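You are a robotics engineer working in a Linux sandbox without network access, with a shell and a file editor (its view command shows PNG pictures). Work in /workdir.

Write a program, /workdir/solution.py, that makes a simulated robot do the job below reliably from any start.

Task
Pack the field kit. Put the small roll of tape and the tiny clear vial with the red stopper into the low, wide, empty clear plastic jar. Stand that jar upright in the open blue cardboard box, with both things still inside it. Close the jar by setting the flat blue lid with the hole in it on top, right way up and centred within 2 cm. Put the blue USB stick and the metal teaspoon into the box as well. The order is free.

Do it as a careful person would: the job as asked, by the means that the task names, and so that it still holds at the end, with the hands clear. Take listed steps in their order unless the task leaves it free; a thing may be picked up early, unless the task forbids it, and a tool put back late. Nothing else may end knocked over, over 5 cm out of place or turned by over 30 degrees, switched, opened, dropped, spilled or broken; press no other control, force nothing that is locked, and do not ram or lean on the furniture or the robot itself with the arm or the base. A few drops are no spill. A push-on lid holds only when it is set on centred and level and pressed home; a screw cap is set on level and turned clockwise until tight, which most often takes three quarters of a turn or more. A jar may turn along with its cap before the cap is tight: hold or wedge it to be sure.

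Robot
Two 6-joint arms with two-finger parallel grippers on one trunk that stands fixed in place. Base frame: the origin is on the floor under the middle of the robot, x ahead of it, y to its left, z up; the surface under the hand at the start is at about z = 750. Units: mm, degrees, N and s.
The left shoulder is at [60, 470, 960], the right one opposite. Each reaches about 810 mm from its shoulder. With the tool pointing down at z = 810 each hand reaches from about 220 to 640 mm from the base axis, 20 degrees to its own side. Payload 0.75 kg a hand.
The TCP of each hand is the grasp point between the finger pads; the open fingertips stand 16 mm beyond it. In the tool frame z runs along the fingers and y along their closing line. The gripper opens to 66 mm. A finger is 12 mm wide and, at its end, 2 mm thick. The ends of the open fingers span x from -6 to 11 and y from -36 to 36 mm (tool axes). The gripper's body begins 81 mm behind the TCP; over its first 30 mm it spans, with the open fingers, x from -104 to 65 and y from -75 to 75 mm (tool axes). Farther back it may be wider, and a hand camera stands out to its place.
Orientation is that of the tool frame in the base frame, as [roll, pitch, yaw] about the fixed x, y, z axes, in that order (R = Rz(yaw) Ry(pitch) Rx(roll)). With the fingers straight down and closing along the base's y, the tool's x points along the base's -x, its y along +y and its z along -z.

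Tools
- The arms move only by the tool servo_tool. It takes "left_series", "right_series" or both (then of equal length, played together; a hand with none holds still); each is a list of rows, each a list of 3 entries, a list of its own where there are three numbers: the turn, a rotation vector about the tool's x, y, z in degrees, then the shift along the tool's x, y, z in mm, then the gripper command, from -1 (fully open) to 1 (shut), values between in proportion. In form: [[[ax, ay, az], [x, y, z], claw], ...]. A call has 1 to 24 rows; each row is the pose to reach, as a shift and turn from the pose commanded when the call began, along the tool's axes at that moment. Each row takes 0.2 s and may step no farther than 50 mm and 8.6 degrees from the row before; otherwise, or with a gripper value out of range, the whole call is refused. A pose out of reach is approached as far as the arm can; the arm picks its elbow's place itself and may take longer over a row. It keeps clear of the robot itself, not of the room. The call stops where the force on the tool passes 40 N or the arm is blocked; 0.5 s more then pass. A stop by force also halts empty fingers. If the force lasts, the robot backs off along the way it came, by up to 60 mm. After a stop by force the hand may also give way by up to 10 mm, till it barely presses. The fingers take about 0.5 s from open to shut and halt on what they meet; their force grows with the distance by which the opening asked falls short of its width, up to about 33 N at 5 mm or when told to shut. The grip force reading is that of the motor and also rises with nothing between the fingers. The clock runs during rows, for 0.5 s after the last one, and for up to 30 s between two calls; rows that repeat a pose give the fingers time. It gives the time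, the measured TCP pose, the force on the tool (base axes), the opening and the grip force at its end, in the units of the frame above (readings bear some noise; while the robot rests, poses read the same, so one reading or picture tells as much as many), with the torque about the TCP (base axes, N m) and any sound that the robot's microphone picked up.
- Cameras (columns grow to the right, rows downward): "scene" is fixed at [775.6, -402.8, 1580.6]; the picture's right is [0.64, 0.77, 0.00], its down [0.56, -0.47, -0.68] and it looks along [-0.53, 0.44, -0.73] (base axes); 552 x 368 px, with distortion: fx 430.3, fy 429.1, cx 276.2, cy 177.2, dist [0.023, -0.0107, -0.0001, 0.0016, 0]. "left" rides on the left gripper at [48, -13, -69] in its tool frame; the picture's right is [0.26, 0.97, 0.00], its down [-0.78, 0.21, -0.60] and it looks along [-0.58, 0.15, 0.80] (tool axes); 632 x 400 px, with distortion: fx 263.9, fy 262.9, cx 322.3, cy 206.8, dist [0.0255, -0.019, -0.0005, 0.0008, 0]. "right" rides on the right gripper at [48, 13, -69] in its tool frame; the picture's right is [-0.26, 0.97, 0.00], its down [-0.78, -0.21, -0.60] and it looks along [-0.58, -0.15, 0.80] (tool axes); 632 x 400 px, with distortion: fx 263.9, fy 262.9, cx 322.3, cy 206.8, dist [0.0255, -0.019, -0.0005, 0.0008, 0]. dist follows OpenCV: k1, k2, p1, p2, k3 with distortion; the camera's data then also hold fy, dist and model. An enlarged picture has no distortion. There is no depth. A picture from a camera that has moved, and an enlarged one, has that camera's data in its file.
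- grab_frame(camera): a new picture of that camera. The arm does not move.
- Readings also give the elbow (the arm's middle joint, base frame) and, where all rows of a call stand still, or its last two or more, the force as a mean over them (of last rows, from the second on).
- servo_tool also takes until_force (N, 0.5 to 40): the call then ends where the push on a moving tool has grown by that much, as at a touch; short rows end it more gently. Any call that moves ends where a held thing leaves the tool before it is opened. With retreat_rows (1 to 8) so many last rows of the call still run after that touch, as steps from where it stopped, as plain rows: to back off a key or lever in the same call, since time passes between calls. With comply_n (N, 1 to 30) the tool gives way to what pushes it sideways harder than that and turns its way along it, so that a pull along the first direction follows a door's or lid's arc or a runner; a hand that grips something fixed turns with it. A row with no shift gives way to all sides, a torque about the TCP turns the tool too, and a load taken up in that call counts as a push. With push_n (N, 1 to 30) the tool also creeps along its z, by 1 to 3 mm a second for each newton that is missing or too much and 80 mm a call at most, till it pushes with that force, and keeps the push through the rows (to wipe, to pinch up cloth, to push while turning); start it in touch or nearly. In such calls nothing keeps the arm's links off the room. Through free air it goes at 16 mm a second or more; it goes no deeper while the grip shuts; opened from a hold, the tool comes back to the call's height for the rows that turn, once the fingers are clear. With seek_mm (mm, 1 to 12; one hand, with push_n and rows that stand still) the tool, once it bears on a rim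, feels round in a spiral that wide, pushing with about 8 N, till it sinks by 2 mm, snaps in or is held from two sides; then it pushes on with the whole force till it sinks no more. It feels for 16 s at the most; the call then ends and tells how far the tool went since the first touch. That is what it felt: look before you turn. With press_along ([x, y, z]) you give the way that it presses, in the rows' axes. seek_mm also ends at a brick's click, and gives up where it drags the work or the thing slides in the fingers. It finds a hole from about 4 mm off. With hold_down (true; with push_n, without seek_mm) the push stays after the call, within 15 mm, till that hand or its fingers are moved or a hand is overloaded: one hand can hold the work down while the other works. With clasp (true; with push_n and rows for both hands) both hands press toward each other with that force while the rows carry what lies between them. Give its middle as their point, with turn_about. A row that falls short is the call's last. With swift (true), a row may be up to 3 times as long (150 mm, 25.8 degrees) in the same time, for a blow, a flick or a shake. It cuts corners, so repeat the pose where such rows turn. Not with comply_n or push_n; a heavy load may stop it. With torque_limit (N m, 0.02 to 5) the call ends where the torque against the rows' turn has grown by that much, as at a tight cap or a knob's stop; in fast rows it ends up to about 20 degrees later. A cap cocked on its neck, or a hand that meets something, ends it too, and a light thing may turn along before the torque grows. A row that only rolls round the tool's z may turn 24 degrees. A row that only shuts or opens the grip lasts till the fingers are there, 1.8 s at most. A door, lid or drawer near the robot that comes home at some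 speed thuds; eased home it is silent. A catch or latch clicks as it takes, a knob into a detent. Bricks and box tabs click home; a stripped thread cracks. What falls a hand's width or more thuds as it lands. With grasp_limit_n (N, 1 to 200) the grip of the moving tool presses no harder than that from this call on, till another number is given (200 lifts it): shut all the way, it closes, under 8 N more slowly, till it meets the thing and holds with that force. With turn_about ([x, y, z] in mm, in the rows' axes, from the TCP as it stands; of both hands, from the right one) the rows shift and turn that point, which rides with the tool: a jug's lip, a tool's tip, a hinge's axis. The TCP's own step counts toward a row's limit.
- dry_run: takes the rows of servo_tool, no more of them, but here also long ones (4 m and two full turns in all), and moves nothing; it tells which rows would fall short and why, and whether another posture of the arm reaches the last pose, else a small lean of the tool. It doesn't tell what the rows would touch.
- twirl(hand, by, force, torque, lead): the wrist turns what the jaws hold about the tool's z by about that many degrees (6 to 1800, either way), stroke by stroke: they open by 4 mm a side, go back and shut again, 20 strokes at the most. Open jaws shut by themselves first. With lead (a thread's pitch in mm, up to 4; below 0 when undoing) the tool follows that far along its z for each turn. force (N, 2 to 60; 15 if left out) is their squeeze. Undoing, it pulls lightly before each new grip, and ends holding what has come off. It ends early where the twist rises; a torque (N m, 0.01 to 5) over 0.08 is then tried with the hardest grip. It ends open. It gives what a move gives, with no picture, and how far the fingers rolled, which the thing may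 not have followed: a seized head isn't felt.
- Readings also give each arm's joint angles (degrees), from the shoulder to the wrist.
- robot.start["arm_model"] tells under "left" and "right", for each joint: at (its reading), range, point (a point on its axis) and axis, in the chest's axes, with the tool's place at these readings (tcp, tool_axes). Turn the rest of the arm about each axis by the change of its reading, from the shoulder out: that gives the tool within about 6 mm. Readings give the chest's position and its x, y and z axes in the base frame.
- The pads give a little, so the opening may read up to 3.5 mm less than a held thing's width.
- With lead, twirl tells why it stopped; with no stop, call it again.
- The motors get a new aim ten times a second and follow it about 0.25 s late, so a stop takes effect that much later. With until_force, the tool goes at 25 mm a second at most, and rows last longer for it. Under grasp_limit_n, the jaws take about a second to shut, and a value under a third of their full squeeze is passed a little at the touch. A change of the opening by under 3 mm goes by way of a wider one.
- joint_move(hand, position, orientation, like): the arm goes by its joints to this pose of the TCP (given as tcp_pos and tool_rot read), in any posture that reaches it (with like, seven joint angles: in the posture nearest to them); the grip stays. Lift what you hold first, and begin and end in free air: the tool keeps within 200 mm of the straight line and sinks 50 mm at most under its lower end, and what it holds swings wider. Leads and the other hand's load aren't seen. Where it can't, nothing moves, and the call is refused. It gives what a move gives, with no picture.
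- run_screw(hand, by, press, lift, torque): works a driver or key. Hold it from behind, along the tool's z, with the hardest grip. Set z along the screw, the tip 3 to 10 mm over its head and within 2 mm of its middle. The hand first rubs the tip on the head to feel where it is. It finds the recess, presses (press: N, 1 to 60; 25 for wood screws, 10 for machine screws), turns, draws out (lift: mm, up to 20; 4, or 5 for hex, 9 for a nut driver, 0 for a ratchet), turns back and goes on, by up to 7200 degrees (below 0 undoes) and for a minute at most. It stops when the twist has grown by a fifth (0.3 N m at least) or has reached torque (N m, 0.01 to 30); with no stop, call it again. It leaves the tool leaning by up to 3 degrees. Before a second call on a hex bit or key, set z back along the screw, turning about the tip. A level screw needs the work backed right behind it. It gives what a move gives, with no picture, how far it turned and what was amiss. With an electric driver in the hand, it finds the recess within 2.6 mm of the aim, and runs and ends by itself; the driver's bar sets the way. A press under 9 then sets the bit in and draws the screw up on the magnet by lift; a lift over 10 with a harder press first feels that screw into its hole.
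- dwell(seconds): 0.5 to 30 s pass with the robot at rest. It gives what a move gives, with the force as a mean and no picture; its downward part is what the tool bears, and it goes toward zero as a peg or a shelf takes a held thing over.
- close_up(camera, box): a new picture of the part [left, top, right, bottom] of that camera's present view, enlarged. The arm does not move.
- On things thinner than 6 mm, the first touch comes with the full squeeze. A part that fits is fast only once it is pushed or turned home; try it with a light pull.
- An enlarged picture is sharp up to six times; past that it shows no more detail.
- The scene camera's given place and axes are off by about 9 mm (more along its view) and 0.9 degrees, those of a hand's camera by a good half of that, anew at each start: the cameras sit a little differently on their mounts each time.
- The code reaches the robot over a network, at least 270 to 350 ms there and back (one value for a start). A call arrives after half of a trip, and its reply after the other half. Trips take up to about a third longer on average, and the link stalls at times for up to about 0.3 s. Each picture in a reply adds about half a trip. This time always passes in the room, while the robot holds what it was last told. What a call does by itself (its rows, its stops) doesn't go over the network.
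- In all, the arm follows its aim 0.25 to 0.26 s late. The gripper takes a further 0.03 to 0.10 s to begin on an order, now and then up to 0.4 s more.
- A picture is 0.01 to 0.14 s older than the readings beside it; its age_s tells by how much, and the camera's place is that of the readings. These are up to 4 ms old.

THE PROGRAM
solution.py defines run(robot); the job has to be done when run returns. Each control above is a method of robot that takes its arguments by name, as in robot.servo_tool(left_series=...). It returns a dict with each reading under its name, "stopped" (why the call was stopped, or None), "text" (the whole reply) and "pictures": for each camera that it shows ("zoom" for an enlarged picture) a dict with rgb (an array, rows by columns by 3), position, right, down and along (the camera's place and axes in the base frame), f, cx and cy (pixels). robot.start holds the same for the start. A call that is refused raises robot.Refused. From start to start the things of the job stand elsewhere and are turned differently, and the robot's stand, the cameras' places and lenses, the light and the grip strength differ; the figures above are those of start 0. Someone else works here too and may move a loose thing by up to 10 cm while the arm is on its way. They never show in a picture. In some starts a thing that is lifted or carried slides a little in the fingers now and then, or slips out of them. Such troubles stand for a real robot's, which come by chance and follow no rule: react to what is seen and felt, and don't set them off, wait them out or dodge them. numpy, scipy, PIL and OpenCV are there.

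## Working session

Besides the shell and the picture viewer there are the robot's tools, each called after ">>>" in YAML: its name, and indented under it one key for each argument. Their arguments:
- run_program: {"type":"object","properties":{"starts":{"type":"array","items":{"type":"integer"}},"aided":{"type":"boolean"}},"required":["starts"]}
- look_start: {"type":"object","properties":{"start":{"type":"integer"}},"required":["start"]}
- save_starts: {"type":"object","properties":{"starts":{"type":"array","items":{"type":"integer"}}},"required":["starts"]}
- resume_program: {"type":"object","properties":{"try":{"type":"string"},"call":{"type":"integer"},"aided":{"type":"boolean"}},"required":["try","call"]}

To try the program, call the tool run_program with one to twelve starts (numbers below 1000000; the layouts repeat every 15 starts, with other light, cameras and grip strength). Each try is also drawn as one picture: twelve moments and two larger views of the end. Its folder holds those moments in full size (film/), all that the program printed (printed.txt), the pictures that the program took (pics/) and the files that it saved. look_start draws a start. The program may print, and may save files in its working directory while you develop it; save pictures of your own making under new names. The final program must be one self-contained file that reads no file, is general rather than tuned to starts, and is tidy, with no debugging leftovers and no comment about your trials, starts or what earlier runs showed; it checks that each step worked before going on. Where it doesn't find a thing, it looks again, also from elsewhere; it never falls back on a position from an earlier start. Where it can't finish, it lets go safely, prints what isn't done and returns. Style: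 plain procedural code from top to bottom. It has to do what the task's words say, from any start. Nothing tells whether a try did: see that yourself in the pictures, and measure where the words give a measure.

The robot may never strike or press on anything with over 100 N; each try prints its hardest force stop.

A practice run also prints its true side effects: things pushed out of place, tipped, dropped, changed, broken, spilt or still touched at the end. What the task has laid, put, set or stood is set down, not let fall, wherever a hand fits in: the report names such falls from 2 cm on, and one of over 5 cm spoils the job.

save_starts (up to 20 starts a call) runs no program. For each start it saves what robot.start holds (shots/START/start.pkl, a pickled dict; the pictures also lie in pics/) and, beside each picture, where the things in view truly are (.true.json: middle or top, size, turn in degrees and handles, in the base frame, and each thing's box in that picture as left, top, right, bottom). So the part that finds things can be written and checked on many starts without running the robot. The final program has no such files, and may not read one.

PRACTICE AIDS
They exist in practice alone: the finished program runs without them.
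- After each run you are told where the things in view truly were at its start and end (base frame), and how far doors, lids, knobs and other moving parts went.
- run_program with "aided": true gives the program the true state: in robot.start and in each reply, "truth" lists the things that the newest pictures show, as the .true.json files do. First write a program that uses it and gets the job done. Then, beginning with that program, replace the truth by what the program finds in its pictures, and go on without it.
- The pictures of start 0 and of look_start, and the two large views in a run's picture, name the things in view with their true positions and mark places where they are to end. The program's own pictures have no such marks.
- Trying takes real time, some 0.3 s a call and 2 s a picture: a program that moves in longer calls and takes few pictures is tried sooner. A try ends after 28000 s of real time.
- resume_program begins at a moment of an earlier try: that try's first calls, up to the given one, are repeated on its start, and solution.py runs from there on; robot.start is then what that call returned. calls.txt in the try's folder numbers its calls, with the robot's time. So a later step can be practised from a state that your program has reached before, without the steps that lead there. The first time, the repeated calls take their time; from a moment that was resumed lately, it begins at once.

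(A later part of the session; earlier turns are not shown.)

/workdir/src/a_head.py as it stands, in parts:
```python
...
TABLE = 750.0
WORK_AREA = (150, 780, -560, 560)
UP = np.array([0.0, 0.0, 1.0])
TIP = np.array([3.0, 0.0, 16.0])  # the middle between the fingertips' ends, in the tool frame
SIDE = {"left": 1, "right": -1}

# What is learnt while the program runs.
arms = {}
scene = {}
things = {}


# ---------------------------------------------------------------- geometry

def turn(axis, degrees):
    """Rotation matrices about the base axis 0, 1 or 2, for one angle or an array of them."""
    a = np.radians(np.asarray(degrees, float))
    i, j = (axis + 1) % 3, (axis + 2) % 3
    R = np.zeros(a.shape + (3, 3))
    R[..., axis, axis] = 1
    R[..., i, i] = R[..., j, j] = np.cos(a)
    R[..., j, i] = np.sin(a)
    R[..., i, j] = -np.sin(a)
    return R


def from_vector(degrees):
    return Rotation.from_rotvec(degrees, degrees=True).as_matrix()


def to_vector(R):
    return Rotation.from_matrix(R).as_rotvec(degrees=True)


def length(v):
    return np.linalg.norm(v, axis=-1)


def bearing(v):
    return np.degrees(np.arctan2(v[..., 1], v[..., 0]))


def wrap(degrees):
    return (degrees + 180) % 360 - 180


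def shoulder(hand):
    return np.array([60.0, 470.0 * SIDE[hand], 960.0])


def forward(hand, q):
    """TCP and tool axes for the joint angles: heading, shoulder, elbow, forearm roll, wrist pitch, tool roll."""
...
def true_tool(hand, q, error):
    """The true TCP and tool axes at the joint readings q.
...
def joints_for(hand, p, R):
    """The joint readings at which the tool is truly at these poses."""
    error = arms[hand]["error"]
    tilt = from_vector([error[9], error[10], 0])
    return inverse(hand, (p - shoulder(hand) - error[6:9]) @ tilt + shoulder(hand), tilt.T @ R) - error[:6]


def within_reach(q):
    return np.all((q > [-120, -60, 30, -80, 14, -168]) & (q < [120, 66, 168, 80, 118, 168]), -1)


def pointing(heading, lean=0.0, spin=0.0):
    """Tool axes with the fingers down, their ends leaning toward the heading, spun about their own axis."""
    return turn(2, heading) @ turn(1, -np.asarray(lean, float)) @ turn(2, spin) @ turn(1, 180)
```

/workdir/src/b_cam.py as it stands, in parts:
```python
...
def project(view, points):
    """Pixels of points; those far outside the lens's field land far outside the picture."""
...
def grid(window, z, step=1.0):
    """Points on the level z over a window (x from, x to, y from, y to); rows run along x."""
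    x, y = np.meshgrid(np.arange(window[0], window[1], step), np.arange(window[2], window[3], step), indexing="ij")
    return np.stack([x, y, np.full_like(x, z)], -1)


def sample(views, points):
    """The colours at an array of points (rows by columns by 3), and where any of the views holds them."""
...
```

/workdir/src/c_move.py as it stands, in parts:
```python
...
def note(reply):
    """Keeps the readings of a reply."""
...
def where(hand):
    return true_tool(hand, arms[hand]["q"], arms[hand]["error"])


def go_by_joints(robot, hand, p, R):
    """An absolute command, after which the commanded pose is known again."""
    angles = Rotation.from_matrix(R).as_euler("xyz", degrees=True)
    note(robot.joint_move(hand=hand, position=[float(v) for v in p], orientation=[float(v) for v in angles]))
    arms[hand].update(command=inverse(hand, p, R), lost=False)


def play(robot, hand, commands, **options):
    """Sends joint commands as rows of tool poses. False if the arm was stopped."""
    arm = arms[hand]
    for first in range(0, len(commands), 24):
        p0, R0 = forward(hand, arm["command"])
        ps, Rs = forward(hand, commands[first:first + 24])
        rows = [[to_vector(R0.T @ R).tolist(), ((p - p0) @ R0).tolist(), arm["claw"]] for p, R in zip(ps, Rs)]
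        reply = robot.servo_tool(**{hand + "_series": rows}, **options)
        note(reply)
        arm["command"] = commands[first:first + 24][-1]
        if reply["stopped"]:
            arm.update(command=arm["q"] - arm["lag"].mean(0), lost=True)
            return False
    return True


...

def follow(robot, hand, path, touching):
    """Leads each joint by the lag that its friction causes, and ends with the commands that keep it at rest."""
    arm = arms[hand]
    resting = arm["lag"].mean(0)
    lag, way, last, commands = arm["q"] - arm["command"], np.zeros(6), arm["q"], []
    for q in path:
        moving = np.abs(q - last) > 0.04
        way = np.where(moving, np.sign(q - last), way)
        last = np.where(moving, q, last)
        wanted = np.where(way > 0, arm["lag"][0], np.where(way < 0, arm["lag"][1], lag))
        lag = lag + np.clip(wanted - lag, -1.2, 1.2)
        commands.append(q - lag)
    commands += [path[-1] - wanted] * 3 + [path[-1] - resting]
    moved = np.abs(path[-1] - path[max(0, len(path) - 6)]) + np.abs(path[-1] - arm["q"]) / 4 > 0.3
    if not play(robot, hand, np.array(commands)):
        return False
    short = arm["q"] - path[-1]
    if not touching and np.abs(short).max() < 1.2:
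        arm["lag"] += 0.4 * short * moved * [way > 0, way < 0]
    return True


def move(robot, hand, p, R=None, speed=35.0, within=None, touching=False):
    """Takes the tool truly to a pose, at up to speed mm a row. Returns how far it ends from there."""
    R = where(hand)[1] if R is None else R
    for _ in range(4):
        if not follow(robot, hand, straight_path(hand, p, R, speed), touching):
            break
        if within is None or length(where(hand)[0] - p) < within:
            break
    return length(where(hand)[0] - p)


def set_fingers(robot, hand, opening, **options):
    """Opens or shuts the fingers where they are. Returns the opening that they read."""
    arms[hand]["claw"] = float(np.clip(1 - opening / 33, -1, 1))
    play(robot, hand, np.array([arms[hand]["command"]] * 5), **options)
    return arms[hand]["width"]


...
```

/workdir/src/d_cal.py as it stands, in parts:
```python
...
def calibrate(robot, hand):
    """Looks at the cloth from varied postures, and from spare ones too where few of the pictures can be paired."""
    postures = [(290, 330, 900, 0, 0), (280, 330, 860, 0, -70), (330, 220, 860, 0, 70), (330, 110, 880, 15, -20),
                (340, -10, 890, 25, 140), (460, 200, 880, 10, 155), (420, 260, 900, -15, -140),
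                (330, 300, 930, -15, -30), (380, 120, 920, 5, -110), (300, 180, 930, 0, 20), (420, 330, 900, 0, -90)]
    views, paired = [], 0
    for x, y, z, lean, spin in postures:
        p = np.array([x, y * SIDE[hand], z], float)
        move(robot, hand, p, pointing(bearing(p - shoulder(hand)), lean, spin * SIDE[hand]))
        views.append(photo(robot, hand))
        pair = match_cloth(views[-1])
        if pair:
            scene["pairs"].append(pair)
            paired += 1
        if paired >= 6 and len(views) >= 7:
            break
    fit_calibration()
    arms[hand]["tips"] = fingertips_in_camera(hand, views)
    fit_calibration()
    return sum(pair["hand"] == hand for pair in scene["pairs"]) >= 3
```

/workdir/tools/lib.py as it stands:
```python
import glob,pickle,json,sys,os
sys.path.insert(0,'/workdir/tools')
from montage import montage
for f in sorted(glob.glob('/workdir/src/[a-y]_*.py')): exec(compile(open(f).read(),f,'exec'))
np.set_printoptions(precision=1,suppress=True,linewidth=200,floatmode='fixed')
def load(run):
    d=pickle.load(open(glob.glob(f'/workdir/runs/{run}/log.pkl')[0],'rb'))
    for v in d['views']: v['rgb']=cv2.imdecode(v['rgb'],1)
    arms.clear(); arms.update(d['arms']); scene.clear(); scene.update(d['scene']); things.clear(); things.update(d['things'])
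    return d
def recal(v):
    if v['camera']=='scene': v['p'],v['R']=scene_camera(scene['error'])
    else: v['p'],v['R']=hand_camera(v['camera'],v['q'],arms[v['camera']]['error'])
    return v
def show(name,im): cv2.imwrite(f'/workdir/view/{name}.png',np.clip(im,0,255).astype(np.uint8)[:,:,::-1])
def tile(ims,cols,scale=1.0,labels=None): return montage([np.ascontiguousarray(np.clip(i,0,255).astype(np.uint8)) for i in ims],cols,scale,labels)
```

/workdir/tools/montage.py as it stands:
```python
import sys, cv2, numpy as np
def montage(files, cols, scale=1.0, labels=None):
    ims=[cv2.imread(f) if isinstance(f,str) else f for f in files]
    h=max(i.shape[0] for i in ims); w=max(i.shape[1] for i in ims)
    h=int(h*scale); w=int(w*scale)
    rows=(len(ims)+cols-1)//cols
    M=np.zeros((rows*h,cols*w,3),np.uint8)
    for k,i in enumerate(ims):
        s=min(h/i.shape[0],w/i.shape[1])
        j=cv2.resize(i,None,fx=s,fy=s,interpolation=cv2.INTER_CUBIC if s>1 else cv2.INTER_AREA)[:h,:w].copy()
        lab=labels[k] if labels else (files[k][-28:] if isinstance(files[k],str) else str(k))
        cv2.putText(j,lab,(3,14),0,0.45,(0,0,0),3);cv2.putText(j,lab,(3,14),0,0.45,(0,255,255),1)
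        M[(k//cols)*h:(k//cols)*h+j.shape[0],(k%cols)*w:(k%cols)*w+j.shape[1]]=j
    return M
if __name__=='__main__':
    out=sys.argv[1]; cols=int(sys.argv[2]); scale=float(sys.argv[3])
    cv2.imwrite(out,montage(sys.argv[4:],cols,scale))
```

```bash
cd /workdir/tools && cat > t9.py <<'E'
from lib import *
import sys
d=load(sys.argv[1])
V=[recal(v) for v in d['views']]
tiles=[v for v in V if v['camera']=='scene' and 'map_cloth' in v['stack']]
truth={}
for v in V: truth.update(v['truth'])
W=(150,760,-420,460)
im,seen=sample(tiles,grid(W,760,0.7))
im=im.astype(np.uint8).copy()
for n,t in truth.items():
    if n=='_t' or 'centre' not in t: continue
    c=t['centre']; cv2.drawMarker(im,(int((c[1]-W[2])/0.7),int((c[0]-W[0])/0.7)),(255,0,0),0,8,1)
    print(n,c,t.get('size'),t.get('yaw'),t.get('foot_top_z'))
show('a',im)
E
python3 t9.py 004_start3
```

```text
tape roll [257.0, 348.0, 759.0] [43.0, 43.0, 18.0] -74.0 [750.0, 768.0]
collecting jar [615.0, 232.0, 778.0] [72.0, 72.0, 50.0] -90.0 [753.0, 803.0]
small vial [535.0, 196.0, 757.0] [8.0, 8.0, 42.0] 0.0 [753.0, 762.0]
jar lid [279.0, 107.0, 757.0] [76.0, 76.0, 15.0] -9.0 [750.0, 765.0]
usb stick [422.0, 232.0, 754.0] [58.0, 18.0, 9.0] 173.0 [750.0, 759.0]
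open kit box [408.0, 16.0, 776.0] [200.0, 120.0, 52.0] 87.0 [750.0, 802.0]
teaspoon [298.0, -177.0, 757.0] [140.0, 29.0, 14.0] -31.0 [750.0, 764.0]
foam disc [583.0, 36.0, 767.0] [26.0, 25.0, 4.0] 83.0 [755.0, 780.0]
filter tube [598.0, 34.0, 769.0] [33.0, 33.0, 59.0] 83.0 [750.0, 788.0]
filter pad [593.0, 34.0, 764.0] [25.0, 25.0, 1.0] 84.0 [755.0, 773.0]
quartz sand sachet [591.0, 99.0, 759.0] None None None
enamel dish [650.0, -53.0, 756.0] [47.0, 85.0, 8.0] -90.0 [750.0, 762.0]
vial stopper [535.0, 221.0, 758.0] [9.0, 9.0, 8.0] 0.0 [753.0, 762.0]
funnel [637.0, 148.0, 772.0] [70.0, 68.0, 39.0] -90.0 [753.0, 792.0]
porcelain sand sachet [575.0, 310.0, 758.0] None None None
cloudy sample cup [705.0, -348.0, 773.0] [37.0, 36.0, 45.0] -90.0 [750.0, 795.0]
muddy sample cup [705.0, -290.0, 773.0] [37.0, 36.0, 45.0] -90.0 [750.0, 795.0]
sponge [555.0, -620.0, 766.0] None None None
clean sample cup [705.0, -406.0, 773.0] [37.0, 36.0, 45.0] -90.0 [750.0, 795.0]
salt jar [735.0, -85.0, 777.0] [79.0, 77.0, 53.0] 53.0 [750.0, 803.0]
wide usb charging plug [755.0, -235.0, 753.0] [34.0, 14.0, 7.0] -90.0 [750.0, 757.0]
small bag [650.0, 433.0, 753.0] [50.0, 60.0, 2.0] -94.0 [750.0, 756.0]
granite sachet [687.0, 319.0, 760.0] None None None
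cutting mat [659.0, 185.0, 751.0] [450.0, 300.0, 3.0] -90.0 [750.0, 753.0]
```

View /workdir/view/a.png

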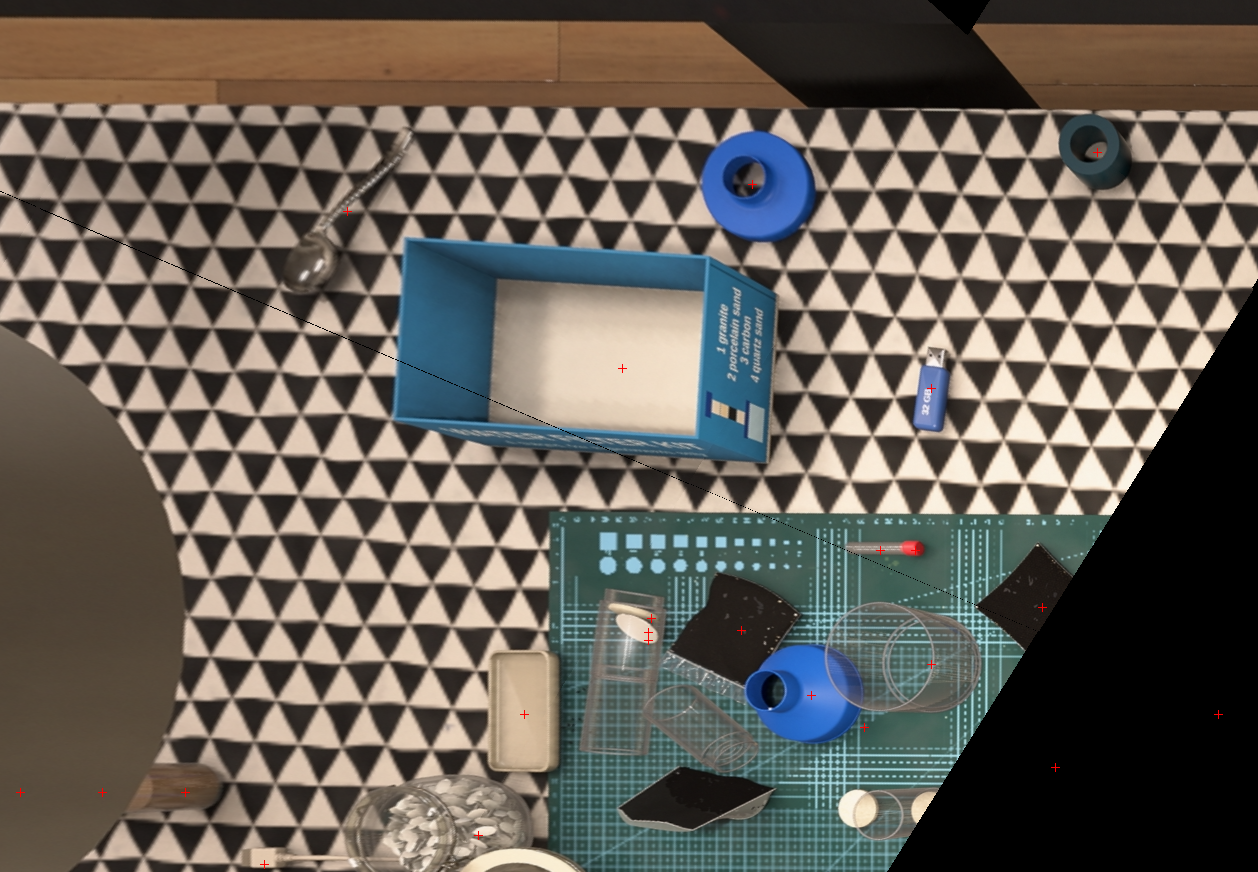

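```bash
cd /workdir && python3 - <<'E'
import re
s=open('src/a_head.py').read()
s=s.replace('''SIDE = {"left": 1, "right": -1}
''','''SIDE = {"left": 1, "right": -1}

# Each part of a thing is an upright prism over a rounded rectangle, given in the thing's own frame:
# middle along x, half length and half width without the rounding, radius of the rounding, height.
SHAPES = {"box": [(0, 100, 60, 0, 52)],
          "jar": [(0, 0, 0, 36, 50)],
          "tape": [(0, 0, 0, 21.5, 18)],
          "lid": [(0, 0, 0, 38, 8), (0, 0, 0, 15.5, 15)],
          "vial": [(0, 20.5, 0, 4.5, 9)],
          "stick": [(0, 21, 0, 9, 9)],
          "spoon": [(47, 8, 0, 14.5, 10), (-20, 45, 0, 5, 14)]}
WALL = {"box": 4, "jar": 2}

# Where the fingertips go in the thing's frame, the width that they hold there, and how wide they open for it.
GRIPS = {"spoon": ((0, 0, 1), 6, 32),
         "stick": ((-5, 0, 2), 18, 42),
         "jar": ((0, 35, 32), 1, 22),
         "tape": ((0, 16.5, 8), 10, 27),
         "vial": ((0, 0, 0.7), 8, 28),
         "lid": ((0, 0, 8.5), 31, 54)}
HOME = {"spoon": "box", "stick": "box", "jar": "box", "tape": "jar", "vial": "jar", "lid": "jar"}
''')
open('src/a_head.py','w').write(s)

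s=open('src/c_move.py').read()
a=s.index('def play'); b=s.index('def follow')
s=s[:a]+'''def in_short_steps(hand, commands):
    """Puts further commands between those that lie too far apart for one row."""
    commands = np.vstack([arms[hand]["command"], commands])
    ps, Rs = forward(hand, commands)
    steps = np.maximum(length(np.diff(ps, axis=0)) / 45, length(to_vector(Rs[1:] @ np.swapaxes(Rs[:-1], 1, 2))) / 8)
    return np.vstack([np.linspace(a, b, int(n) + 2)[1:] for a, b, n in zip(commands, commands[1:], steps)])


def play(robot, hand, commands, **options):
    """Sends joint commands as rows of tool poses. False if the arm was stopped."""
    arm = arms[hand]
    commands = in_short_steps(hand, commands)
    for first in range(0, len(commands), 24):
        p0, R0 = forward(hand, arm["command"])
        ps, Rs = forward(hand, commands[first:first + 24])
        rows = [[to_vector(R0.T @ R).tolist(), ((p - p0) @ R0).tolist(), arm["claw"]] for p, R in zip(ps, Rs)]
        reply = robot.servo_tool(**{hand + "_series": rows}, **options)
        note(reply)
        arm["command"] = commands[first:first + 24][-1]
        if reply["stopped"]:
            arm.update(command=arm["q"] - arm["lag"].mean(0), lost=True)
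            return False
    return True


def eased(rows):
    t = np.linspace(0, 1, int(max(2, np.ceil(1.5 * rows))) + 1)[1:, None]
    return t * t * (3 - 2 * t)


def straight_path(hand, q0, p, R, speed):
    """Joint readings, one set for each row, that take the wrist straight to its goal and keep a held thing level."""
    p0, R0 = true_tool(hand, q0, arms[hand]["error"])
    change = joints_for(hand, p, R) - q0
    rough_yaw = change[0] - change[5]
    twist = R @ R0.T
    yaw = rough_yaw + wrap(np.degrees(np.arctan2(twist[1, 0] - twist[0, 1], twist[0, 0] + twist[1, 1])) - rough_yaw)
    tilt = to_vector(turn(2, -yaw) @ twist)
    t = eased(max(length(p - p0) / speed, np.hypot(yaw, length(tilt)) / min(6, speed / 3)))
    Rs = turn(2, yaw * t[:, 0]) @ from_vector(t * tilt) @ R0
    swing = 200 * (Rs[..., 2] - R0[:, 2] - t * (R[:, 2] - R0[:, 2])) * [1, 1, 0]
    return joints_for(hand, p0 + t * (p - p0) + swing, Rs)


def joint_path(hand, p, R):
    """Joint readings that go evenly to a pose, raised where the tool would dip on the way."""
    q0, p0 = arms[hand]["q"], where(hand)[0]
    change = joints_for(hand, p, R) - q0
    t = eased(max(length(p - p0) / 35, length(change[3:]) / 7))
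    ps, Rs = true_tool(hand, q0 + t * change, arms[hand]["error"])
    ps[:, 2] = np.maximum(ps[:, 2], min(p[2], p0[2]))
    return joints_for(hand, ps, Rs)


'''+s[b:]
s=s.replace("straight_path(hand, p, R, speed), touching","straight_path(hand, arms[hand][\"q\"], p, R, speed), touching")
s=s.replace('''def set_fingers''','''def rise(robot, hand, z, speed=20.0):
    """Lifts the tool straight up, if its fingertips are under the level z."""
    p, R = where(hand)
    missing = z - (p + R @ TIP)[2]
    if missing > 5:
        move(robot, hand, p + missing * UP, R, speed)


def travel(robot, hand, p, R):
    """Takes an empty hand to a pose high over the things on the table."""
    rise(robot, hand, TABLE + 85)
    if arms[hand]["lost"]:
        go_by_joints(robot, hand, *forward(hand, arms[hand]["command"]))
    follow(robot, hand, joint_path(hand, p, R), False)


def set_fingers''')
open('src/c_move.py','w').write(s)

s=open('src/d_cal.py').read()
s=s.replace("move(robot, hand, p, pointing(bearing(p - shoulder(hand)), lean, spin * SIDE[hand]))","travel(robot, hand, p, pointing(bearing(p - shoulder(hand)), lean, spin * SIDE[hand]))")
open('src/d_cal.py','w').write(s)
E
cat > src/g_plan.py <<'E'
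# ---------------------------------------------------------------- choosing grips and places

def hand_points(opening):
    """Points on the outside of the fingers and of the gripper's body, in the tool frame."""
    points = [[x, y, -81] for x in (-104, -60, -20, 25, 65) for y in (-75, -25, 25, 75)]
    for back in (0, 7, 14, 21, 28, 35, 42, 50, 60, 75):
        thick = min(27, 2 + 0.45 * back + min(2, back / 5))
        for x, y in ((-1.7 - 0.15 * back, 0), (8 + 0.33 * back, 0), (-1.7 - 0.45 * back, thick), (8 + 0.2 * back, thick)):
            points += [[x, side * (opening / 2 + y), 16 - back] for side in (1, -1)]
    return np.array(points)


def in_frame_of(thing, points):
    return (points - thing["at"]) @ turn(2, thing["yaw"])


def outside_by(part, local):
    """How far points, given in a thing's frame, lie outside of the outline of one of its parts."""
    x, y = np.abs(local[..., 0] - part[0]) - part[1], np.abs(local[..., 1]) - part[2]
    return np.hypot(np.maximum(x, 0), np.maximum(y, 0)) + np.minimum(np.maximum(x, y), 0) - part[3]


def holds(container, point):
    """Whether a point lies within the outline of the box or of the jar."""
    return container in things and outside_by(SHAPES[container][0], in_frame_of(things[container], point)) < 0


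def clearance(points, obstacles, site, radius=0.0):
    """The least gap between the obstacles and each set of points. A container around the site is hollow."""
    gap = np.maximum(points[..., 0] - 155, points[..., 2] - 838)
    for name, thing in obstacles.items():
        local = in_frame_of(thing, points)
        for part in SHAPES[name]:
            aside, above = outside_by(part, local), local[..., 2] - part[4]
            if name in WALL and outside_by(part, in_frame_of(thing, site)) < 0:
                aside = -aside - WALL[name]
            aside = aside - radius
            gap = np.minimum(gap, np.where((aside > 0) & (above > 0), np.hypot(aside, above), np.maximum(aside, above)))
    return gap.min(-1)


def footprint(name):
    """Discs that cover a thing's underside: their middles and their radii."""
    discs = np.array([[x, 0, 0, radius] for middle, half, _, radius, _ in SHAPES[name]
                      for x in np.linspace(middle - half, middle + half, int(half / 4) + 1)])
    return discs[:, :3], discs[:, 3]


def others(name):
    """The things that may be in the way of this one."""
    return {other: thing for other, thing in things.items() if other != name}


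def jar_corner():
    """The corner of the box that is kept free for the jar: the one nearest to the left arm."""
    box = things["box"]
    corners = box["at"] + np.array([[x, y, 2] for x in (-52, 52) for y in (-12, 12)]) @ turn(2, box["yaw"]).T
    return corners[np.argmin(length(corners - shoulder("left")))]


def spots(name):
    """Poses in which a thing may be let go: places, turns and a worth for each."""
    home = things[HOME[name]]
    if name == "lid":
        offsets, turns = [[0, 0, 48]], np.arange(0, 360, 15)
    elif HOME[name] == "jar":
        offsets = [[x, y, z] for x in range(-12, 13, 4) for y in range(-12, 13, 4) for z in range(2, 30, 4)]
        turns = np.arange(0, 360, 15)
    elif name == "jar":
        offsets = [[x, y, 2] for x in range(-52, 53, 8) for y in range(-12, 13, 6)]
        turns = np.arange(0, 360, 15)
    else:
        offsets = [[x, y, z] for x in range(-72, 73, 6) for y in range(-36, 37, 6) for z in (3, 11, 17)]
        turns = np.arange(0, 360, 10)
    ats = np.repeat(home["at"] + np.array(offsets, float) @ turn(2, home["yaw"]).T, len(turns), 0)
    yaws = np.tile(home["yaw"] + turns, len(offsets))
    if name == "lid":
        return ats, yaws, np.zeros(len(ats))
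    obstacles = others(name)
    if HOME[name] == "box" and name != "jar" and not is_packed("jar"):
        obstacles["jar"] = {"at": jar_corner(), "yaw": 0.0}
    middles, radii = footprint(name)
    points = ats[:, None] + middles @ np.swapaxes(turn(2, yaws), 1, 2)
    site = home["at"] if HOME[name] == "jar" else None
    worth = np.zeros(len(ats))
    return ats, yaws, worth
E
```

```text
(no output)
```

```bash
cd /workdir && python3 - <<'E'
s=open('src/a_head.py').read()
a=s.index('# Where the fingertips go'); b=s.index('HOME =')
s=s[:a]+'''# Where the pads bear in the thing's frame, how much lower the fingertips end, the width held, the opening for it.
GRIPS = {"spoon": ((0, 0, 8), 7, 6, 32),
         "stick": ((-5, 0, 4.5), 2.5, 18, 42),
         "jar": ((0, 35, 43), 11, 1, 22),
         "tape": ((0, 16.5, 14), 6, 10, 27),
         "vial": ((0, 0, 4), 3.3, 8, 28),
         "lid": ((0, 0, 12), 3.5, 31, 54)}
'''+s[b:]
s=s.replace('WORK_AREA =','CARRY = TABLE + 75  # the level of a thing\'s underside while it is carried\nWORK_AREA =')
open('src/a_head.py','w').write(s)
E
cat > src/g_plan.py <<'E'
# ---------------------------------------------------------------- choosing grips and places

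def hand_points(opening):
    """Points on the outside of the fingers and of the gripper's body, in the tool frame."""
    points = [[x, y, -81] for x in (-104, -60, -20, 25, 65) for y in (-75, -25, 25, 75)]
    for back in (0, 7, 14, 21, 28, 35, 42, 50, 60, 75):
        thick = min(27, 2 + 0.45 * back + min(2, back / 5))
        section = (-1.7 - 0.15 * back, 0), (8 + 0.33 * back, 0), (-1.7 - 0.45 * back, thick), (8 + 0.2 * back, thick)
        points += [[x, side * (opening / 2 + y), 16 - back] for x, y in section for side in (1, -1)]
    return np.array(points)


def in_frame_of(thing, points):
    return (points - thing["at"]) @ turn(2, thing["yaw"])


def outside_by(part, local):
    """How far points, given in a thing's frame, lie outside of the outline of one of its parts."""
    x, y = np.abs(local[..., 0] - part[0]) - part[1], np.abs(local[..., 1]) - part[2]
    return np.hypot(np.maximum(x, 0), np.maximum(y, 0)) + np.minimum(np.maximum(x, y), 0) - part[3]


def containers_around(point):
    return [name for name in WALL
            if name in things and outside_by(SHAPES[name][0], in_frame_of(things[name], point)) < 0]


def clearance(points, obstacles, hollow):
    """The gap between each point and the obstacles or the robot's base. Hollow ones are taken from within."""
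    gap = np.maximum(points[..., 0] - 155, points[..., 2] - 838)
    for name, thing in obstacles.items():
        local = in_frame_of(thing, points)
        for part in SHAPES[name]:
            aside = -outside_by(part, local) - WALL[name] if name in hollow else outside_by(part, local)
            above = local[..., 2] - part[4]
            gap = np.minimum(gap, np.where((aside > 0) & (above > 0), np.hypot(aside, above), np.maximum(aside, above)))
    return gap


def tightness(gap):
    return np.maximum(10 - gap, 0) ** 2 / 4


def footprint(name, ats, yaws):
    """Discs that cover a thing's underside at these poses: their middles, far under the table, and their radii."""
    discs = np.array([[x, 0, -100, radius] for middle, half, _, radius, _ in SHAPES[name]
                      for x in np.linspace(middle - half, middle + half, int(half / 4) + 1)])
    return ats[:, None] + discs[:, :3] @ np.swapaxes(turn(2, yaws), 1, 2), discs[:, 3]


def neighbours(name, point):
    return {other: thing for other, thing in things.items() if other != name and length(thing["at"] - point) < 260}


def present_poses(name):
    """The poses that describe a thing where it lies, any turn for a round one, with a cost of nought."""
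    yaws = things[name]["yaw"] + (np.arange(0, 360, 10) if SHAPES[name][0][1] == 0 else np.zeros(1))
    return np.tile(things[name]["at"], (len(yaws), 1)), yaws, np.zeros(len(yaws))


def goal_poses(name):
    """Poses in which a thing may be let go, with a cost for each."""
    home = things[HOME[name]]
    if name == "lid":
        xs, ys, floor, drops = [0], [0], 49, [0]
    elif HOME[name] == "jar":
        xs = ys = range(-10, 11, 4)
        floor, drops = (20, [0]) if name == "vial" and is_packed("tape") else (2, [0, 4, 8, 12])
    else:
        xs, ys, floor, drops = range(-68, 69, 8), range(-36, 37, 6), 2, [0]
    x, y, drop, yaws = (v.ravel() for v in np.meshgrid(xs, ys, drops, home["yaw"] + np.arange(0, 360, 12)))
    ats = home["at"] + np.c_[x, y, floor + drop] @ turn(2, home["yaw"]).T
    cost = drop * 0.7
    if name != "lid":
        middles, radii = footprint(name, ats, yaws)
        obstacles = {"jar": home} if HOME[name] == "jar" else neighbours(name, home["at"])
        cost = cost + tightness((clearance(middles, obstacles, [HOME[name]]) - radii).min(1))
    if name == "jar":
        reach = length(ats - shoulder("left"))
        cost = cost + (136 - np.abs(x) * 2 - np.abs(y)) / 2 + (reach - reach.min()) / 10
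    if name == "vial" and floor > 2:
        cost = cost + length((ats - things["tape"]["at"])[:, :2]) / 4
    good = cost < cost.min() + 12
    return ats[good], yaws[good], cost[good]


def grips(name):
    """Tool poses in a thing's frame, either way round and leaning about the closing line, with a cost for each."""
    point, depth = GRIPS[name][:2]
    for lean in range(-40, 41, 5):
        for heading in (0, 180):
            R = pointing(heading, lean)
            tip = point + R[:, 2] * (depth - 4.9 * abs(R[0, 2])) / -R[2, 2]
            yield (tip - R @ TIP, R), lean ** 2 / (60 if lean > 0 else 100)


def raised(name, grip, p):
    """The place of the TCP straight over p at which the thing in this grip is clear of all others."""
    return p * [1, 1, 0] + (CARRY + grip[0][2]) * UP


def tool_poses(name, hand, grip, poses, opening):
    """The best tool poses, each with its cost, for holding a thing with a grip in one of the given poses."""
    ats, yaws, cost = poses
    ps, Rs = ats + turn(2, yaws) @ grip[0], turn(2, yaws) @ grip[1]
    q = joints_for(hand, ps, Rs)
    fine = within_reach(q) & within_reach(joints_for(hand, raised(name, grip, ps), Rs))
    ps, Rs, q, site = ps[fine], Rs[fine], q[fine], ats.mean(0)
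    points = ps[:, None] + hand_points(opening) @ np.swapaxes(Rs, 1, 2)
    gap = clearance(points, neighbours(name, site), containers_around(site)).min(1)
    strain = np.maximum(0, [50 - q[:, 2], 30 - q[:, 4], np.abs(q[:, 3]) - 50, np.abs(q[:, 5]) - 150]) ** 2 / 40
    cost = cost[fine] + tightness(gap) + strain.sum(0) + np.abs(q[:, 5]) / 200
    return [(cost[k], ps[k], Rs[k]) for k in np.argsort(cost)[:6]]


def can_carry(name, hand, grip, start, end):
    q = joints_for(hand, raised(name, grip, start[1]), start[2])
    return within_reach(straight_path(hand, q, raised(name, grip, end[1]), end[2], 35)).all()


def plan(name, hands):
    """The cheapest hand, grip and tool pose for picking a thing up so that it can be set down, or None."""
    options = []
    present, goals = present_poses(name), goal_poses(name)
    for hand in hands:
        for grip, cost in grips(name):
            starts = tool_poses(name, hand, grip, present, GRIPS[name][3])
            ends = tool_poses(name, hand, grip, goals, GRIPS[name][2] + 4) if starts else []
            options += [(cost + start[0] + end[0], hand, grip, start, end) for start in starts for end in ends]
    for option in sorted(options, key=lambda option: option[0])[:300]:
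        if can_carry(name, *option[1:]):
            return option
    return None


def is_packed(name):
    return name in things and things[name].get("packed", False)


E
cat > tools/t10.py <<'E'
from lib import *
import time
d=load('004_start0')
for h in arms: arms[h]['error']=np.zeros(17)
NAMES={'open kit box':'box','collecting jar':'jar','tape roll':'tape','jar lid':'lid','usb stick':'stick','teaspoon':'spoon','small vial':'vial'}
def layout(s):
    T={}
    for f in glob.glob(f'../shots/{s}/pics/*.true.json'):
        for t in json.load(open(f))['things']: T[t['name']]=t
    things.clear()
    for n,m in NAMES.items():
        if n in T: t=T[n]; things[m]={'at':np.array(t['centre'][:2]+[t['foot_top_z'][0]]),'yaw':t['yaw']}
    things['vial']={'at':things['jar']['at']+[-80,-32,0],'yaw':90.}
if __name__=='__main__':
  for s in range(15):
    layout(s); out=[]
    for name in ['jar','spoon','stick','tape','vial','lid']:
        t0=time.time(); o=plan(name,['left','right'])
        if not o: out.append(name+' NONE'); continue
        cost,hand,grip,start,end=o
        Rz=end[2]@grip[1].T; at=end[1]-Rz@grip[0]
        pts=end[1]+hand_points(GRIPS[name][2]+4)@end[2].T
        gap=clearance(pts,neighbours(name,at),containers_around(at)).min()
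        things[name]={'at':at,'yaw':bearing(Rz[:,0]),'packed':True}
        loc=in_frame_of(things[HOME[name]],at)
        out.append('%s %s l%d c%.0f+%.0f g%.0f %s %.1fs'%(name,hand[0],round(np.degrees(np.arcsin(-grip[1][2,0]))),start[0],end[0],gap,loc.round().astype(int).tolist(),time.time()-t0))
        if name=='tape': things[name]['at'][2]=754
    print(s,' | '.join(out))
E
cd tools && python3 t10.py
```

```text
0 jar l l0 c0+14 g11 [52, -12, 2] 0.3s | spoon r l0 c1+0 g9 [-20, 12, 2] 0.1s | stick l l5 c0+18 g2 [-20, -18, 2] 0.2s | tape l l0 c0+43 g-1 [-6, 6, 6] 1.5s | vial l l0 c0+24 g1 [-2, 2, 20] 0.4s | lid l l0 c0+0 g16 [0, 0, 49] 0.3s
1 jar l l0 c0+14 g11 [52, -12, 2] 0.6s | spoon r l10 c0+5 g7 [-28, 0, 2] 0.1s | stick l l5 c0+14 g4 [-60, 12, 2] 0.2s | tape l l0 c0+43 g-1 [-6, -6, 6] 2.1s | vial l l0 c0+24 g1 [-2, -2, 20] 0.5s | lid l l0 c0+0 g16 [0, 0, 49] 0.2s
2 jar l l0 c0+13 g15 [52, 12, 2] 0.4s | spoon r l0 c1+1 g9 [-20, -12, 2] 0.1s | stick l l5 c1+18 g2 [-20, 18, 2] 0.2s | tape l l0 c1+43 g-1 [-6, -6, 6] 1.8s | vial l l0 c0+24 g1 [-2, -2, 20] 0.5s | lid l l0 c0+0 g16 [0, 0, 49] 0.2s
3 jar l l0 c0+14 g11 [52, 12, 2] 0.4s | spoon r l10 c1+0 g12 [-28, 0, 2] 0.1s | stick l l-15 c0+14 g7 [-60, -24, 2] 0.1s | tape l l0 c1+43 g-1 [6, 6, 6] 1.8s | vial l l0 c0+24 g1 [2, 2, 20] 0.6s | lid l l0 c0+0 g16 [0, 0, 49] 0.2s
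4 jar l l0 c0+14 g11 [-52, 12, 2] 0.3s | spoon r l0 c1+0 g9 [20, -12, 2] 0.1s | stick r l0 c6+24 g2 [20, 18, 2] 0.3s | tape l l0 c0+43 g-1 [-6, -6, 6] 1.1s | vial l l0 c0+24 g1 [-2, -2, 20] 0.3s | lid l l0 c0+0 g16 [0, 0, 49] 0.1s
5 jar l l-15 c0+16 g13 [-52, 12, 2] 0.1s | spoon r l5 c1+1 g10 [28, 0, 2] 0.1s | stick NONE | tape l l20 c1+55 g-4 [2, -2, 14] 0.3s | vial l l20 c0+23 g1 [2, -2, 20] 0.1s | lid r l0 c0+0 g16 [0, 0, 49] 0.1s
6 jar l l10 c0+16 g9 [-52, 12, 2] 0.1s | spoon r l-5 c6+0 g11 [20, -12, 2] 0.1s | stick r l5 c0+18 g2 [20, 18, 2] 0.1s | tape l l10 c1+48 g-2 [2, 2, 14] 0.4s | vial l l15 c0+23 g1 [2, 2, 20] 0.1s | lid r l-10 c1+0 g16 [0, 0, 49] 0.1s
7 jar l l5 c0+13 g18 [52, -12, 2] 0.2s | spoon r l-5 c2+0 g11 [-20, 12, 2] 0.1s | stick l l5 c1+27 g1 [-28, -24, 2] 0.1s | tape l l0 c0+46 g-1 [6, -6, 6] 0.7s | vial l l-10 c0+24 g1 [2, -2, 20] 0.2s | lid l l5 c0+1 g16 [0, 0, 49] 0.1s
8 jar l l-20 c1+14 g14 [-52, 12, 2] 0.1s | spoon r l0 c0+0 g9 [20, -12, 2] 0.1s | stick l l30 c0+79 g-7 [4, 18, 2] 0.1s | tape l l10 c0+47 g-2 [2, -2, 14] 0.5s | vial l l15 c0+22 g1 [2, -2, 20] 0.1s | lid r l0 c0+0 g16 [0, 0, 49] 0.1s
9 jar l l0 c0+14 g11 [-52, 12, 2] 0.2s | spoon r l-5 c0+0 g11 [20, -12, 2] 0.1s | stick l l0 c0+21 g2 [28, 24, 2] 0.1s | tape l l0 c0+43 g-1 [-6, -6, 6] 1.0s | vial l l0 c0+24 g1 [-2, -2, 20] 0.3s | lid l l0 c0+0 g16 [0, 0, 49] 0.1s
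10 jar l l0 c0+14 g11 [-52, 12, 2] 0.2s | spoon r l0 c0+0 g9 [20, -12, 2] 0.1s | stick r l-20 c1+24 g3 [12, 24, 2] 0.2s | tape l l0 c0+44 g-1 [6, -6, 6] 1.2s | vial l l-5 c0+24 g1 [2, -2, 20] 0.2s | lid r l0 c0+0 g16 [0, 0, 49] 0.1s
11 jar l l0 c0+14 g11 [-52, 12, 2] 0.3s | spoon r l0 c1+1 g9 [20, -12, 2] 0.1s | stick l l5 c0+18 g2 [20, 18, 2] 0.1s | tape l l0 c0+43 g-1 [-6, -6, 6] 1.2s | vial l l0 c0+24 g1 [-2, -2, 20] 0.3s | lid l l0 c0+0 g16 [0, 0, 49] 0.1s
12 jar l l10 c0+16 g9 [52, -12, 2] 0.1s | spoon r l0 c0+0 g9 [-20, 12, 2] 0.1s | stick l l20 c1+92 g-8 [-12, -24, 2] 0.0s | tape l l10 c0+46 g-2 [2, -2, 14] 0.4s | vial l l-10 c0+25 g1 [2, -2, 20] 0.1s | lid l l-15 c0+1 g16 [0, 0, 49] 0.1s
13 jar l l0 c0+14 g11 [52, -12, 2] 0.2s | spoon r l0 c1+0 g9 [-20, 12, 2] 0.1s | stick l l5 c1+21 g2 [-20, -18, 2] 0.1s | tape l l0 c0+43 g-1 [-6, 6, 6] 1.7s | vial l l0 c0+24 g1 [-2, 2, 20] 0.3s | lid l l0 c0+0 g16 [0, 0, 49] 0.1s
14 jar l l0 c0+14 g11 [-52, 12, 2] 0.2s | spoon r l-5 c0+0 g11 [20, -12, 2] 0.1s | stick l l-10 c0+30 g0 [20, 24, 2] 0.1s | tape l l0 c0+43 g-1 [-6, -6, 6] 0.8s | vial l l0 c0+24 g1 [-2, -2, 20] 0.2s | lid l l0 c0+0 g16 [0, 0, 49] 0.1s
```

```bash
cd /workdir/tools && cat > t11.py <<'E'
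from lib import *
ims=[]
for run in ('004_start0','004_start3'):
    d=load(run)
    for v in d['views']:
        if v['camera']=='scene' and 'map_cloth' not in v['stack']:
            v=recal(v); (p,R),w=v['tools']['left']
            im=cv2.resize(np.clip(255*(v['rgb']/255.)**0.55,0,255).astype(np.uint8),None,fx=2,fy=2,interpolation=cv2.INTER_CUBIC)
            for uv in project(v,p+hand_points(w)[20:]@R.T): cv2.circle(im,(int(uv[0]*2+1),int(uv[1]*2+1)),2,(255,0,0),-1)
            h,wd=im.shape[:2]
            ims.append(im[60:-60,wd//2-330:wd//2+330])
show('a',tile(ims,3,0.85))
E
python3 t11.py
```

```text
(no output)
```

View /workdir/view/a.png

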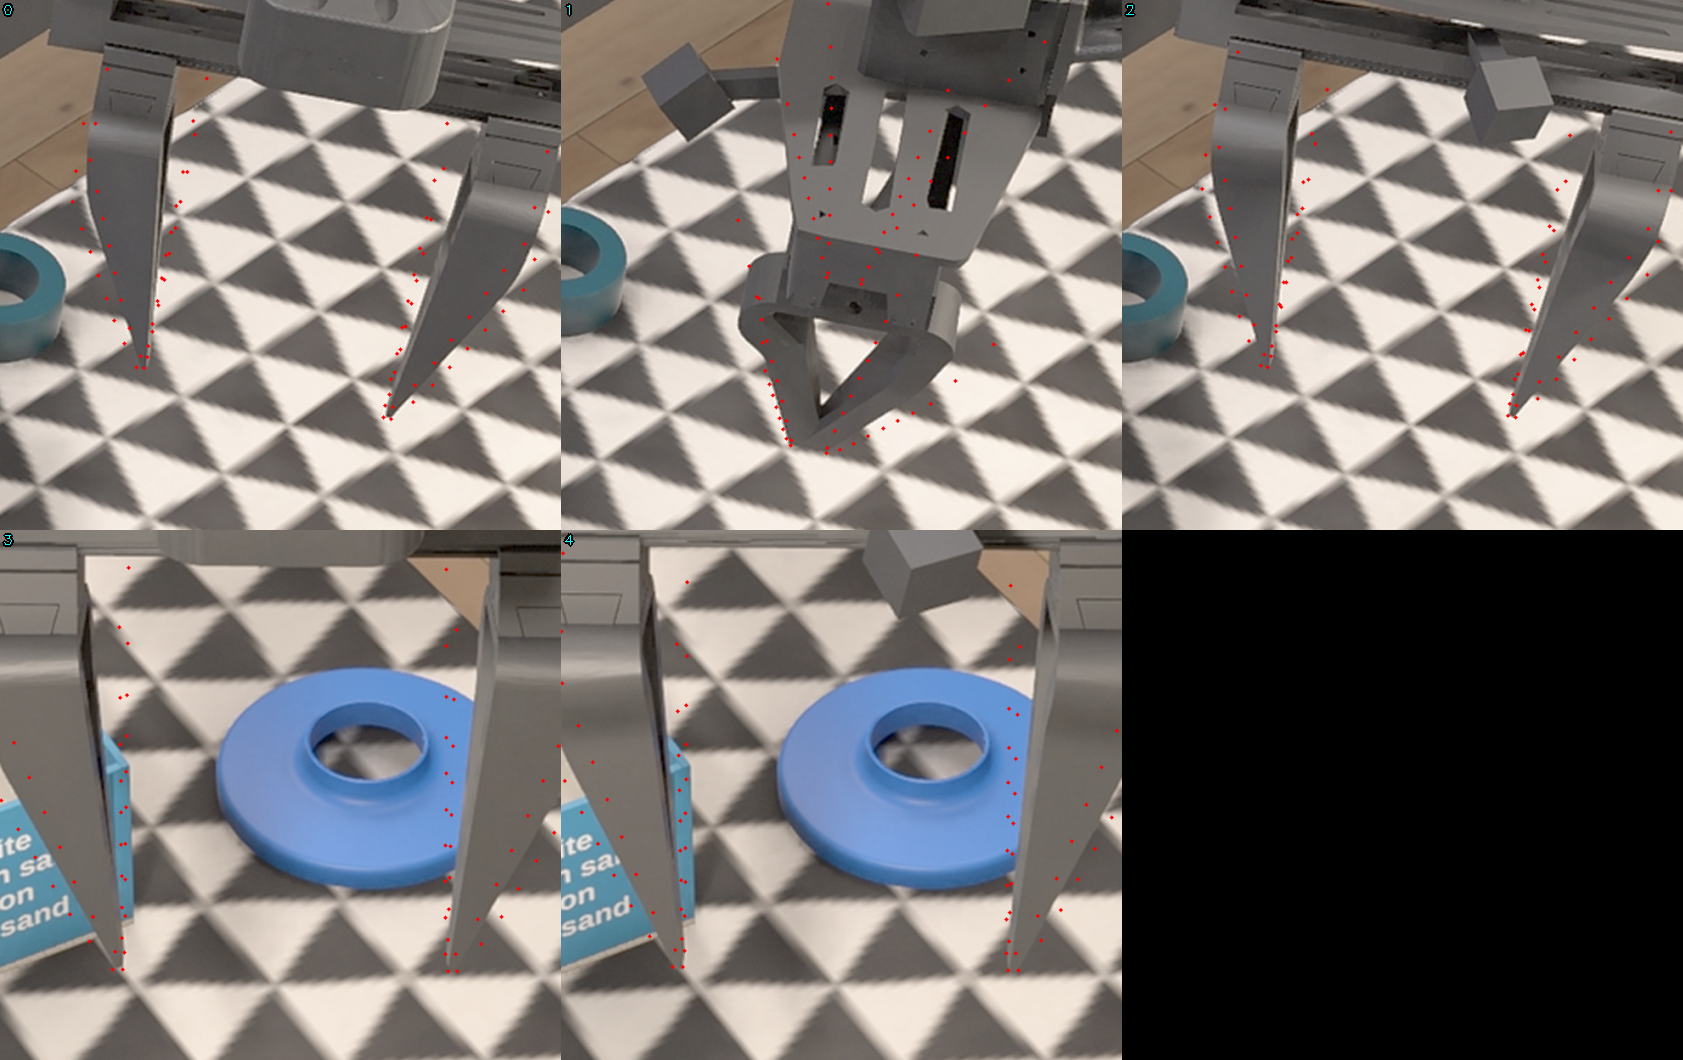

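```bash
cd /workdir && python3 - <<'E'
s=open('src/g_plan.py').read()
s=s.replace('''for y in (-75, -25, 25, 75)]
''','''for y in (-75, -25, 25, 75)]
    points += [[50, y, -55] for y in (-20, 20)]
''')
s=s.replace("their middles, far under the table, and their radii","their middles and their radii").replace("[x, 0, -100, radius]","[x, 0, 0, radius]")
s=s.replace('''range(-68, 69, 8), range(-36, 37, 6), 2, [0]
''','''range(-68, 69, 8), range(-36, 37, 6), 2, [0] if name == "jar" else [0, 14]
''')
s=s.replace('''        cost = cost + tightness((clearance(middles, obstacles, [HOME[name]]) - radii).min(1))
''','''        if HOME[name] == "box" and name != "jar" and not is_packed("jar"):
            places, _, costs = goal_poses("jar")
            obstacles["jar"] = {"at": places[np.argmin(costs)], "yaw": 0.0}
        cost = cost + tightness(clearance(middles, obstacles, [HOME[name]], radii).min(1))
''')
s=s.replace("def clearance(points, obstacles, hollow):","def clearance(points, obstacles, hollow, radius=0.0):")
s=s.replace("            above = local[..., 2] - part[4]\n","            aside, above = aside - radius, local[..., 2] - part[4]\n")
s=s.replace("cost.min() + 12","cost.min() + 20")
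open('src/g_plan.py','w').write(s)
E
cd tools && sed -i "s/\['jar','spoon','stick','tape','vial','lid'\]/['spoon','stick','jar','tape','vial','lid']/" t10.py && python3 t10.py
```

```text
0 spoon r l0 c1+0 g15 [-20, 0, 2] 0.2s | stick l l-15 c1+6 g6 [-60, 24, 2] 0.3s | jar l l0 c0+14 g11 [52, -12, 2] 0.2s | tape l l0 c0+37 g0 [-2, 6, 14] 1.8s | vial l l0 c0+23 g1 [-2, 2, 20] 0.4s | lid l l0 c0+0 g16 [0, 0, 49] 0.1s
1 spoon r l-5 c0+3 g12 [-20, 0, 2] 0.1s | stick l l0 c0+11 g9 [-52, 12, 16] 0.4s | jar l l0 c0+14 g11 [52, -12, 2] 0.2s | tape l l0 c0+37 g0 [-2, -6, 14] 2.2s | vial l l0 c0+23 g1 [-2, -2, 20] 0.5s | lid l l0 c0+0 g16 [0, 0, 49] 0.1s
2 spoon r l0 c0+0 g15 [-20, 0, 2] 0.1s | stick l l-15 c0+3 g8 [-60, -24, 2] 0.4s | jar l l0 c0+13 g15 [52, 12, 2] 0.3s | tape l l0 c1+37 g0 [-2, 6, 14] 2.1s | vial l l0 c0+23 g1 [-2, 2, 20] 0.6s | lid l l0 c0+0 g16 [0, 0, 49] 0.1s
3 spoon r l0 c0+1 g15 [-28, 0, 2] 0.1s | stick l l0 c0+12 g11 [4, 24, 2] 0.2s | jar l l0 c0+20 g10 [52, 6, 2] 0.3s | tape l l0 c1+37 g0 [2, 6, 14] 2.3s | vial l l0 c0+23 g1 [2, 2, 20] 0.5s | lid l l0 c0+0 g16 [0, 0, 49] 0.1s
4 spoon r l0 c1+0 g15 [20, 0, 2] 0.2s | stick l l20 c1+4 g7 [60, -24, 2] 0.7s | jar l l0 c0+14 g11 [-52, 12, 2] 0.1s | tape l l0 c0+37 g0 [-2, 6, 14] 1.6s | vial l l0 c0+23 g1 [-2, 2, 20] 0.4s | lid l l0 c0+0 g16 [0, 0, 49] 0.1s
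5 spoon r l-5 c0+0 g12 [20, 0, 2] 0.1s | stick l l30 c12+130 g-11 [12, -36, 16] 0.1s | jar l l20 c0+15 g10 [-52, -12, 2] 0.1s | tape l l15 c1+48 g-1 [6, -6, 10] 0.5s | vial l l20 c0+25 g1 [2, -2, 20] 0.1s | lid r l0 c0+0 g16 [0, 0, 49] 0.1s
6 spoon r l-5 c6+0 g11 [20, -12, 2] 0.1s | stick r l-5 c1+8 g9 [4, 24, 2] 0.5s | jar l l10 c0+16 g9 [-52, 12, 2] 0.1s | tape l l15 c1+44 g-1 [6, 6, 10] 0.7s | vial l l15 c0+24 g1 [2, 2, 20] 0.1s | lid r l-10 c1+0 g16 [0, 0, 49] 0.1s
7 spoon r l-5 c2+0 g11 [-20, 12, 2] 0.1s | stick l l5 c1+13 g12 [4, -18, 2] 0.4s | jar l l5 c0+23 g18 [52, -12, 2] 0.1s | tape l l0 c0+38 g0 [6, 2, 14] 1.4s | vial l l-5 c0+24 g1 [2, 2, 20] 0.4s | lid l l5 c0+1 g16 [0, 0, 49] 0.1s
8 spoon r l0 c0+0 g15 [20, 0, 2] 0.1s | stick l l15 c0+35 g3 [-4, 24, 2] 0.1s | jar l l-20 c1+22 g14 [-52, 12, 2] 0.1s | tape l l10 c0+45 g-1 [6, -6, 10] 0.8s | vial l l15 c0+24 g1 [2, -2, 20] 0.1s | lid r l0 c0+0 g16 [0, 0, 49] 0.1s
9 spoon r l-5 c0+0 g11 [20, -12, 2] 0.1s | stick l l0 c1+10 g8 [4, 18, 2] 0.5s | jar l l0 c0+16 g11 [-52, 12, 2] 0.1s | tape l l0 c0+37 g0 [-2, -6, 14] 2.0s | vial l l0 c0+23 g1 [-2, -2, 20] 0.4s | lid l l0 c0+0 g16 [0, 0, 49] 0.1s
10 spoon r l0 c0+0 g15 [20, 0, 2] 0.1s | stick l l-20 c1+4 g7 [60, -24, 2] 0.4s | jar l l0 c0+14 g11 [-52, 12, 2] 0.1s | tape l l0 c0+37 g0 [2, -6, 14] 2.1s | vial l l5 c0+24 g1 [2, -6, 20] 0.3s | lid r l0 c0+0 g16 [0, 0, 49] 0.1s
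11 spoon r l0 c1+1 g9 [20, -12, 2] 0.1s | stick l l-5 c0+8 g9 [4, 18, 2] 0.3s | jar l l0 c0+16 g11 [-52, 12, 2] 0.2s | tape l l0 c0+37 g0 [-2, -6, 14] 2.6s | vial l l0 c0+23 g1 [-2, -2, 20] 0.7s | lid l l0 c0+0 g16 [0, 0, 49] 0.2s
12 spoon r l0 c0+0 g15 [-20, 0, 2] 0.1s | stick l l15 c0+36 g3 [4, -24, 2] 0.1s | jar l l10 c0+24 g9 [52, -12, 2] 0.2s | tape l l10 c0+45 g-1 [6, -6, 10] 1.1s | vial l l-10 c0+26 g1 [2, -2, 20] 0.3s | lid l l-15 c0+1 g16 [0, 0, 49] 0.1s
13 spoon r l0 c1+0 g15 [-20, 0, 2] 0.2s | stick l l20 c1+4 g7 [-60, 24, 2] 0.3s | jar l l0 c0+14 g11 [52, -12, 2] 0.2s | tape l l0 c0+37 g0 [-2, -6, 14] 3.3s | vial l l0 c0+23 g1 [-2, -2, 20] 0.6s | lid l l0 c0+0 g16 [0, 0, 49] 0.2s
14 spoon r l-5 c0+0 g11 [20, -12, 2] 0.1s | stick l l5 c0+12 g12 [-4, 18, 2] 0.3s | jar l l0 c0+24 g11 [-52, 12, 2] 0.2s | tape l l0 c0+37 g0 [-2, 6, 14] 2.0s | vial l l0 c0+23 g1 [-2, 2, 20] 0.4s | lid l l0 c0+0 g16 [0, 0, 49] 0.1s
```

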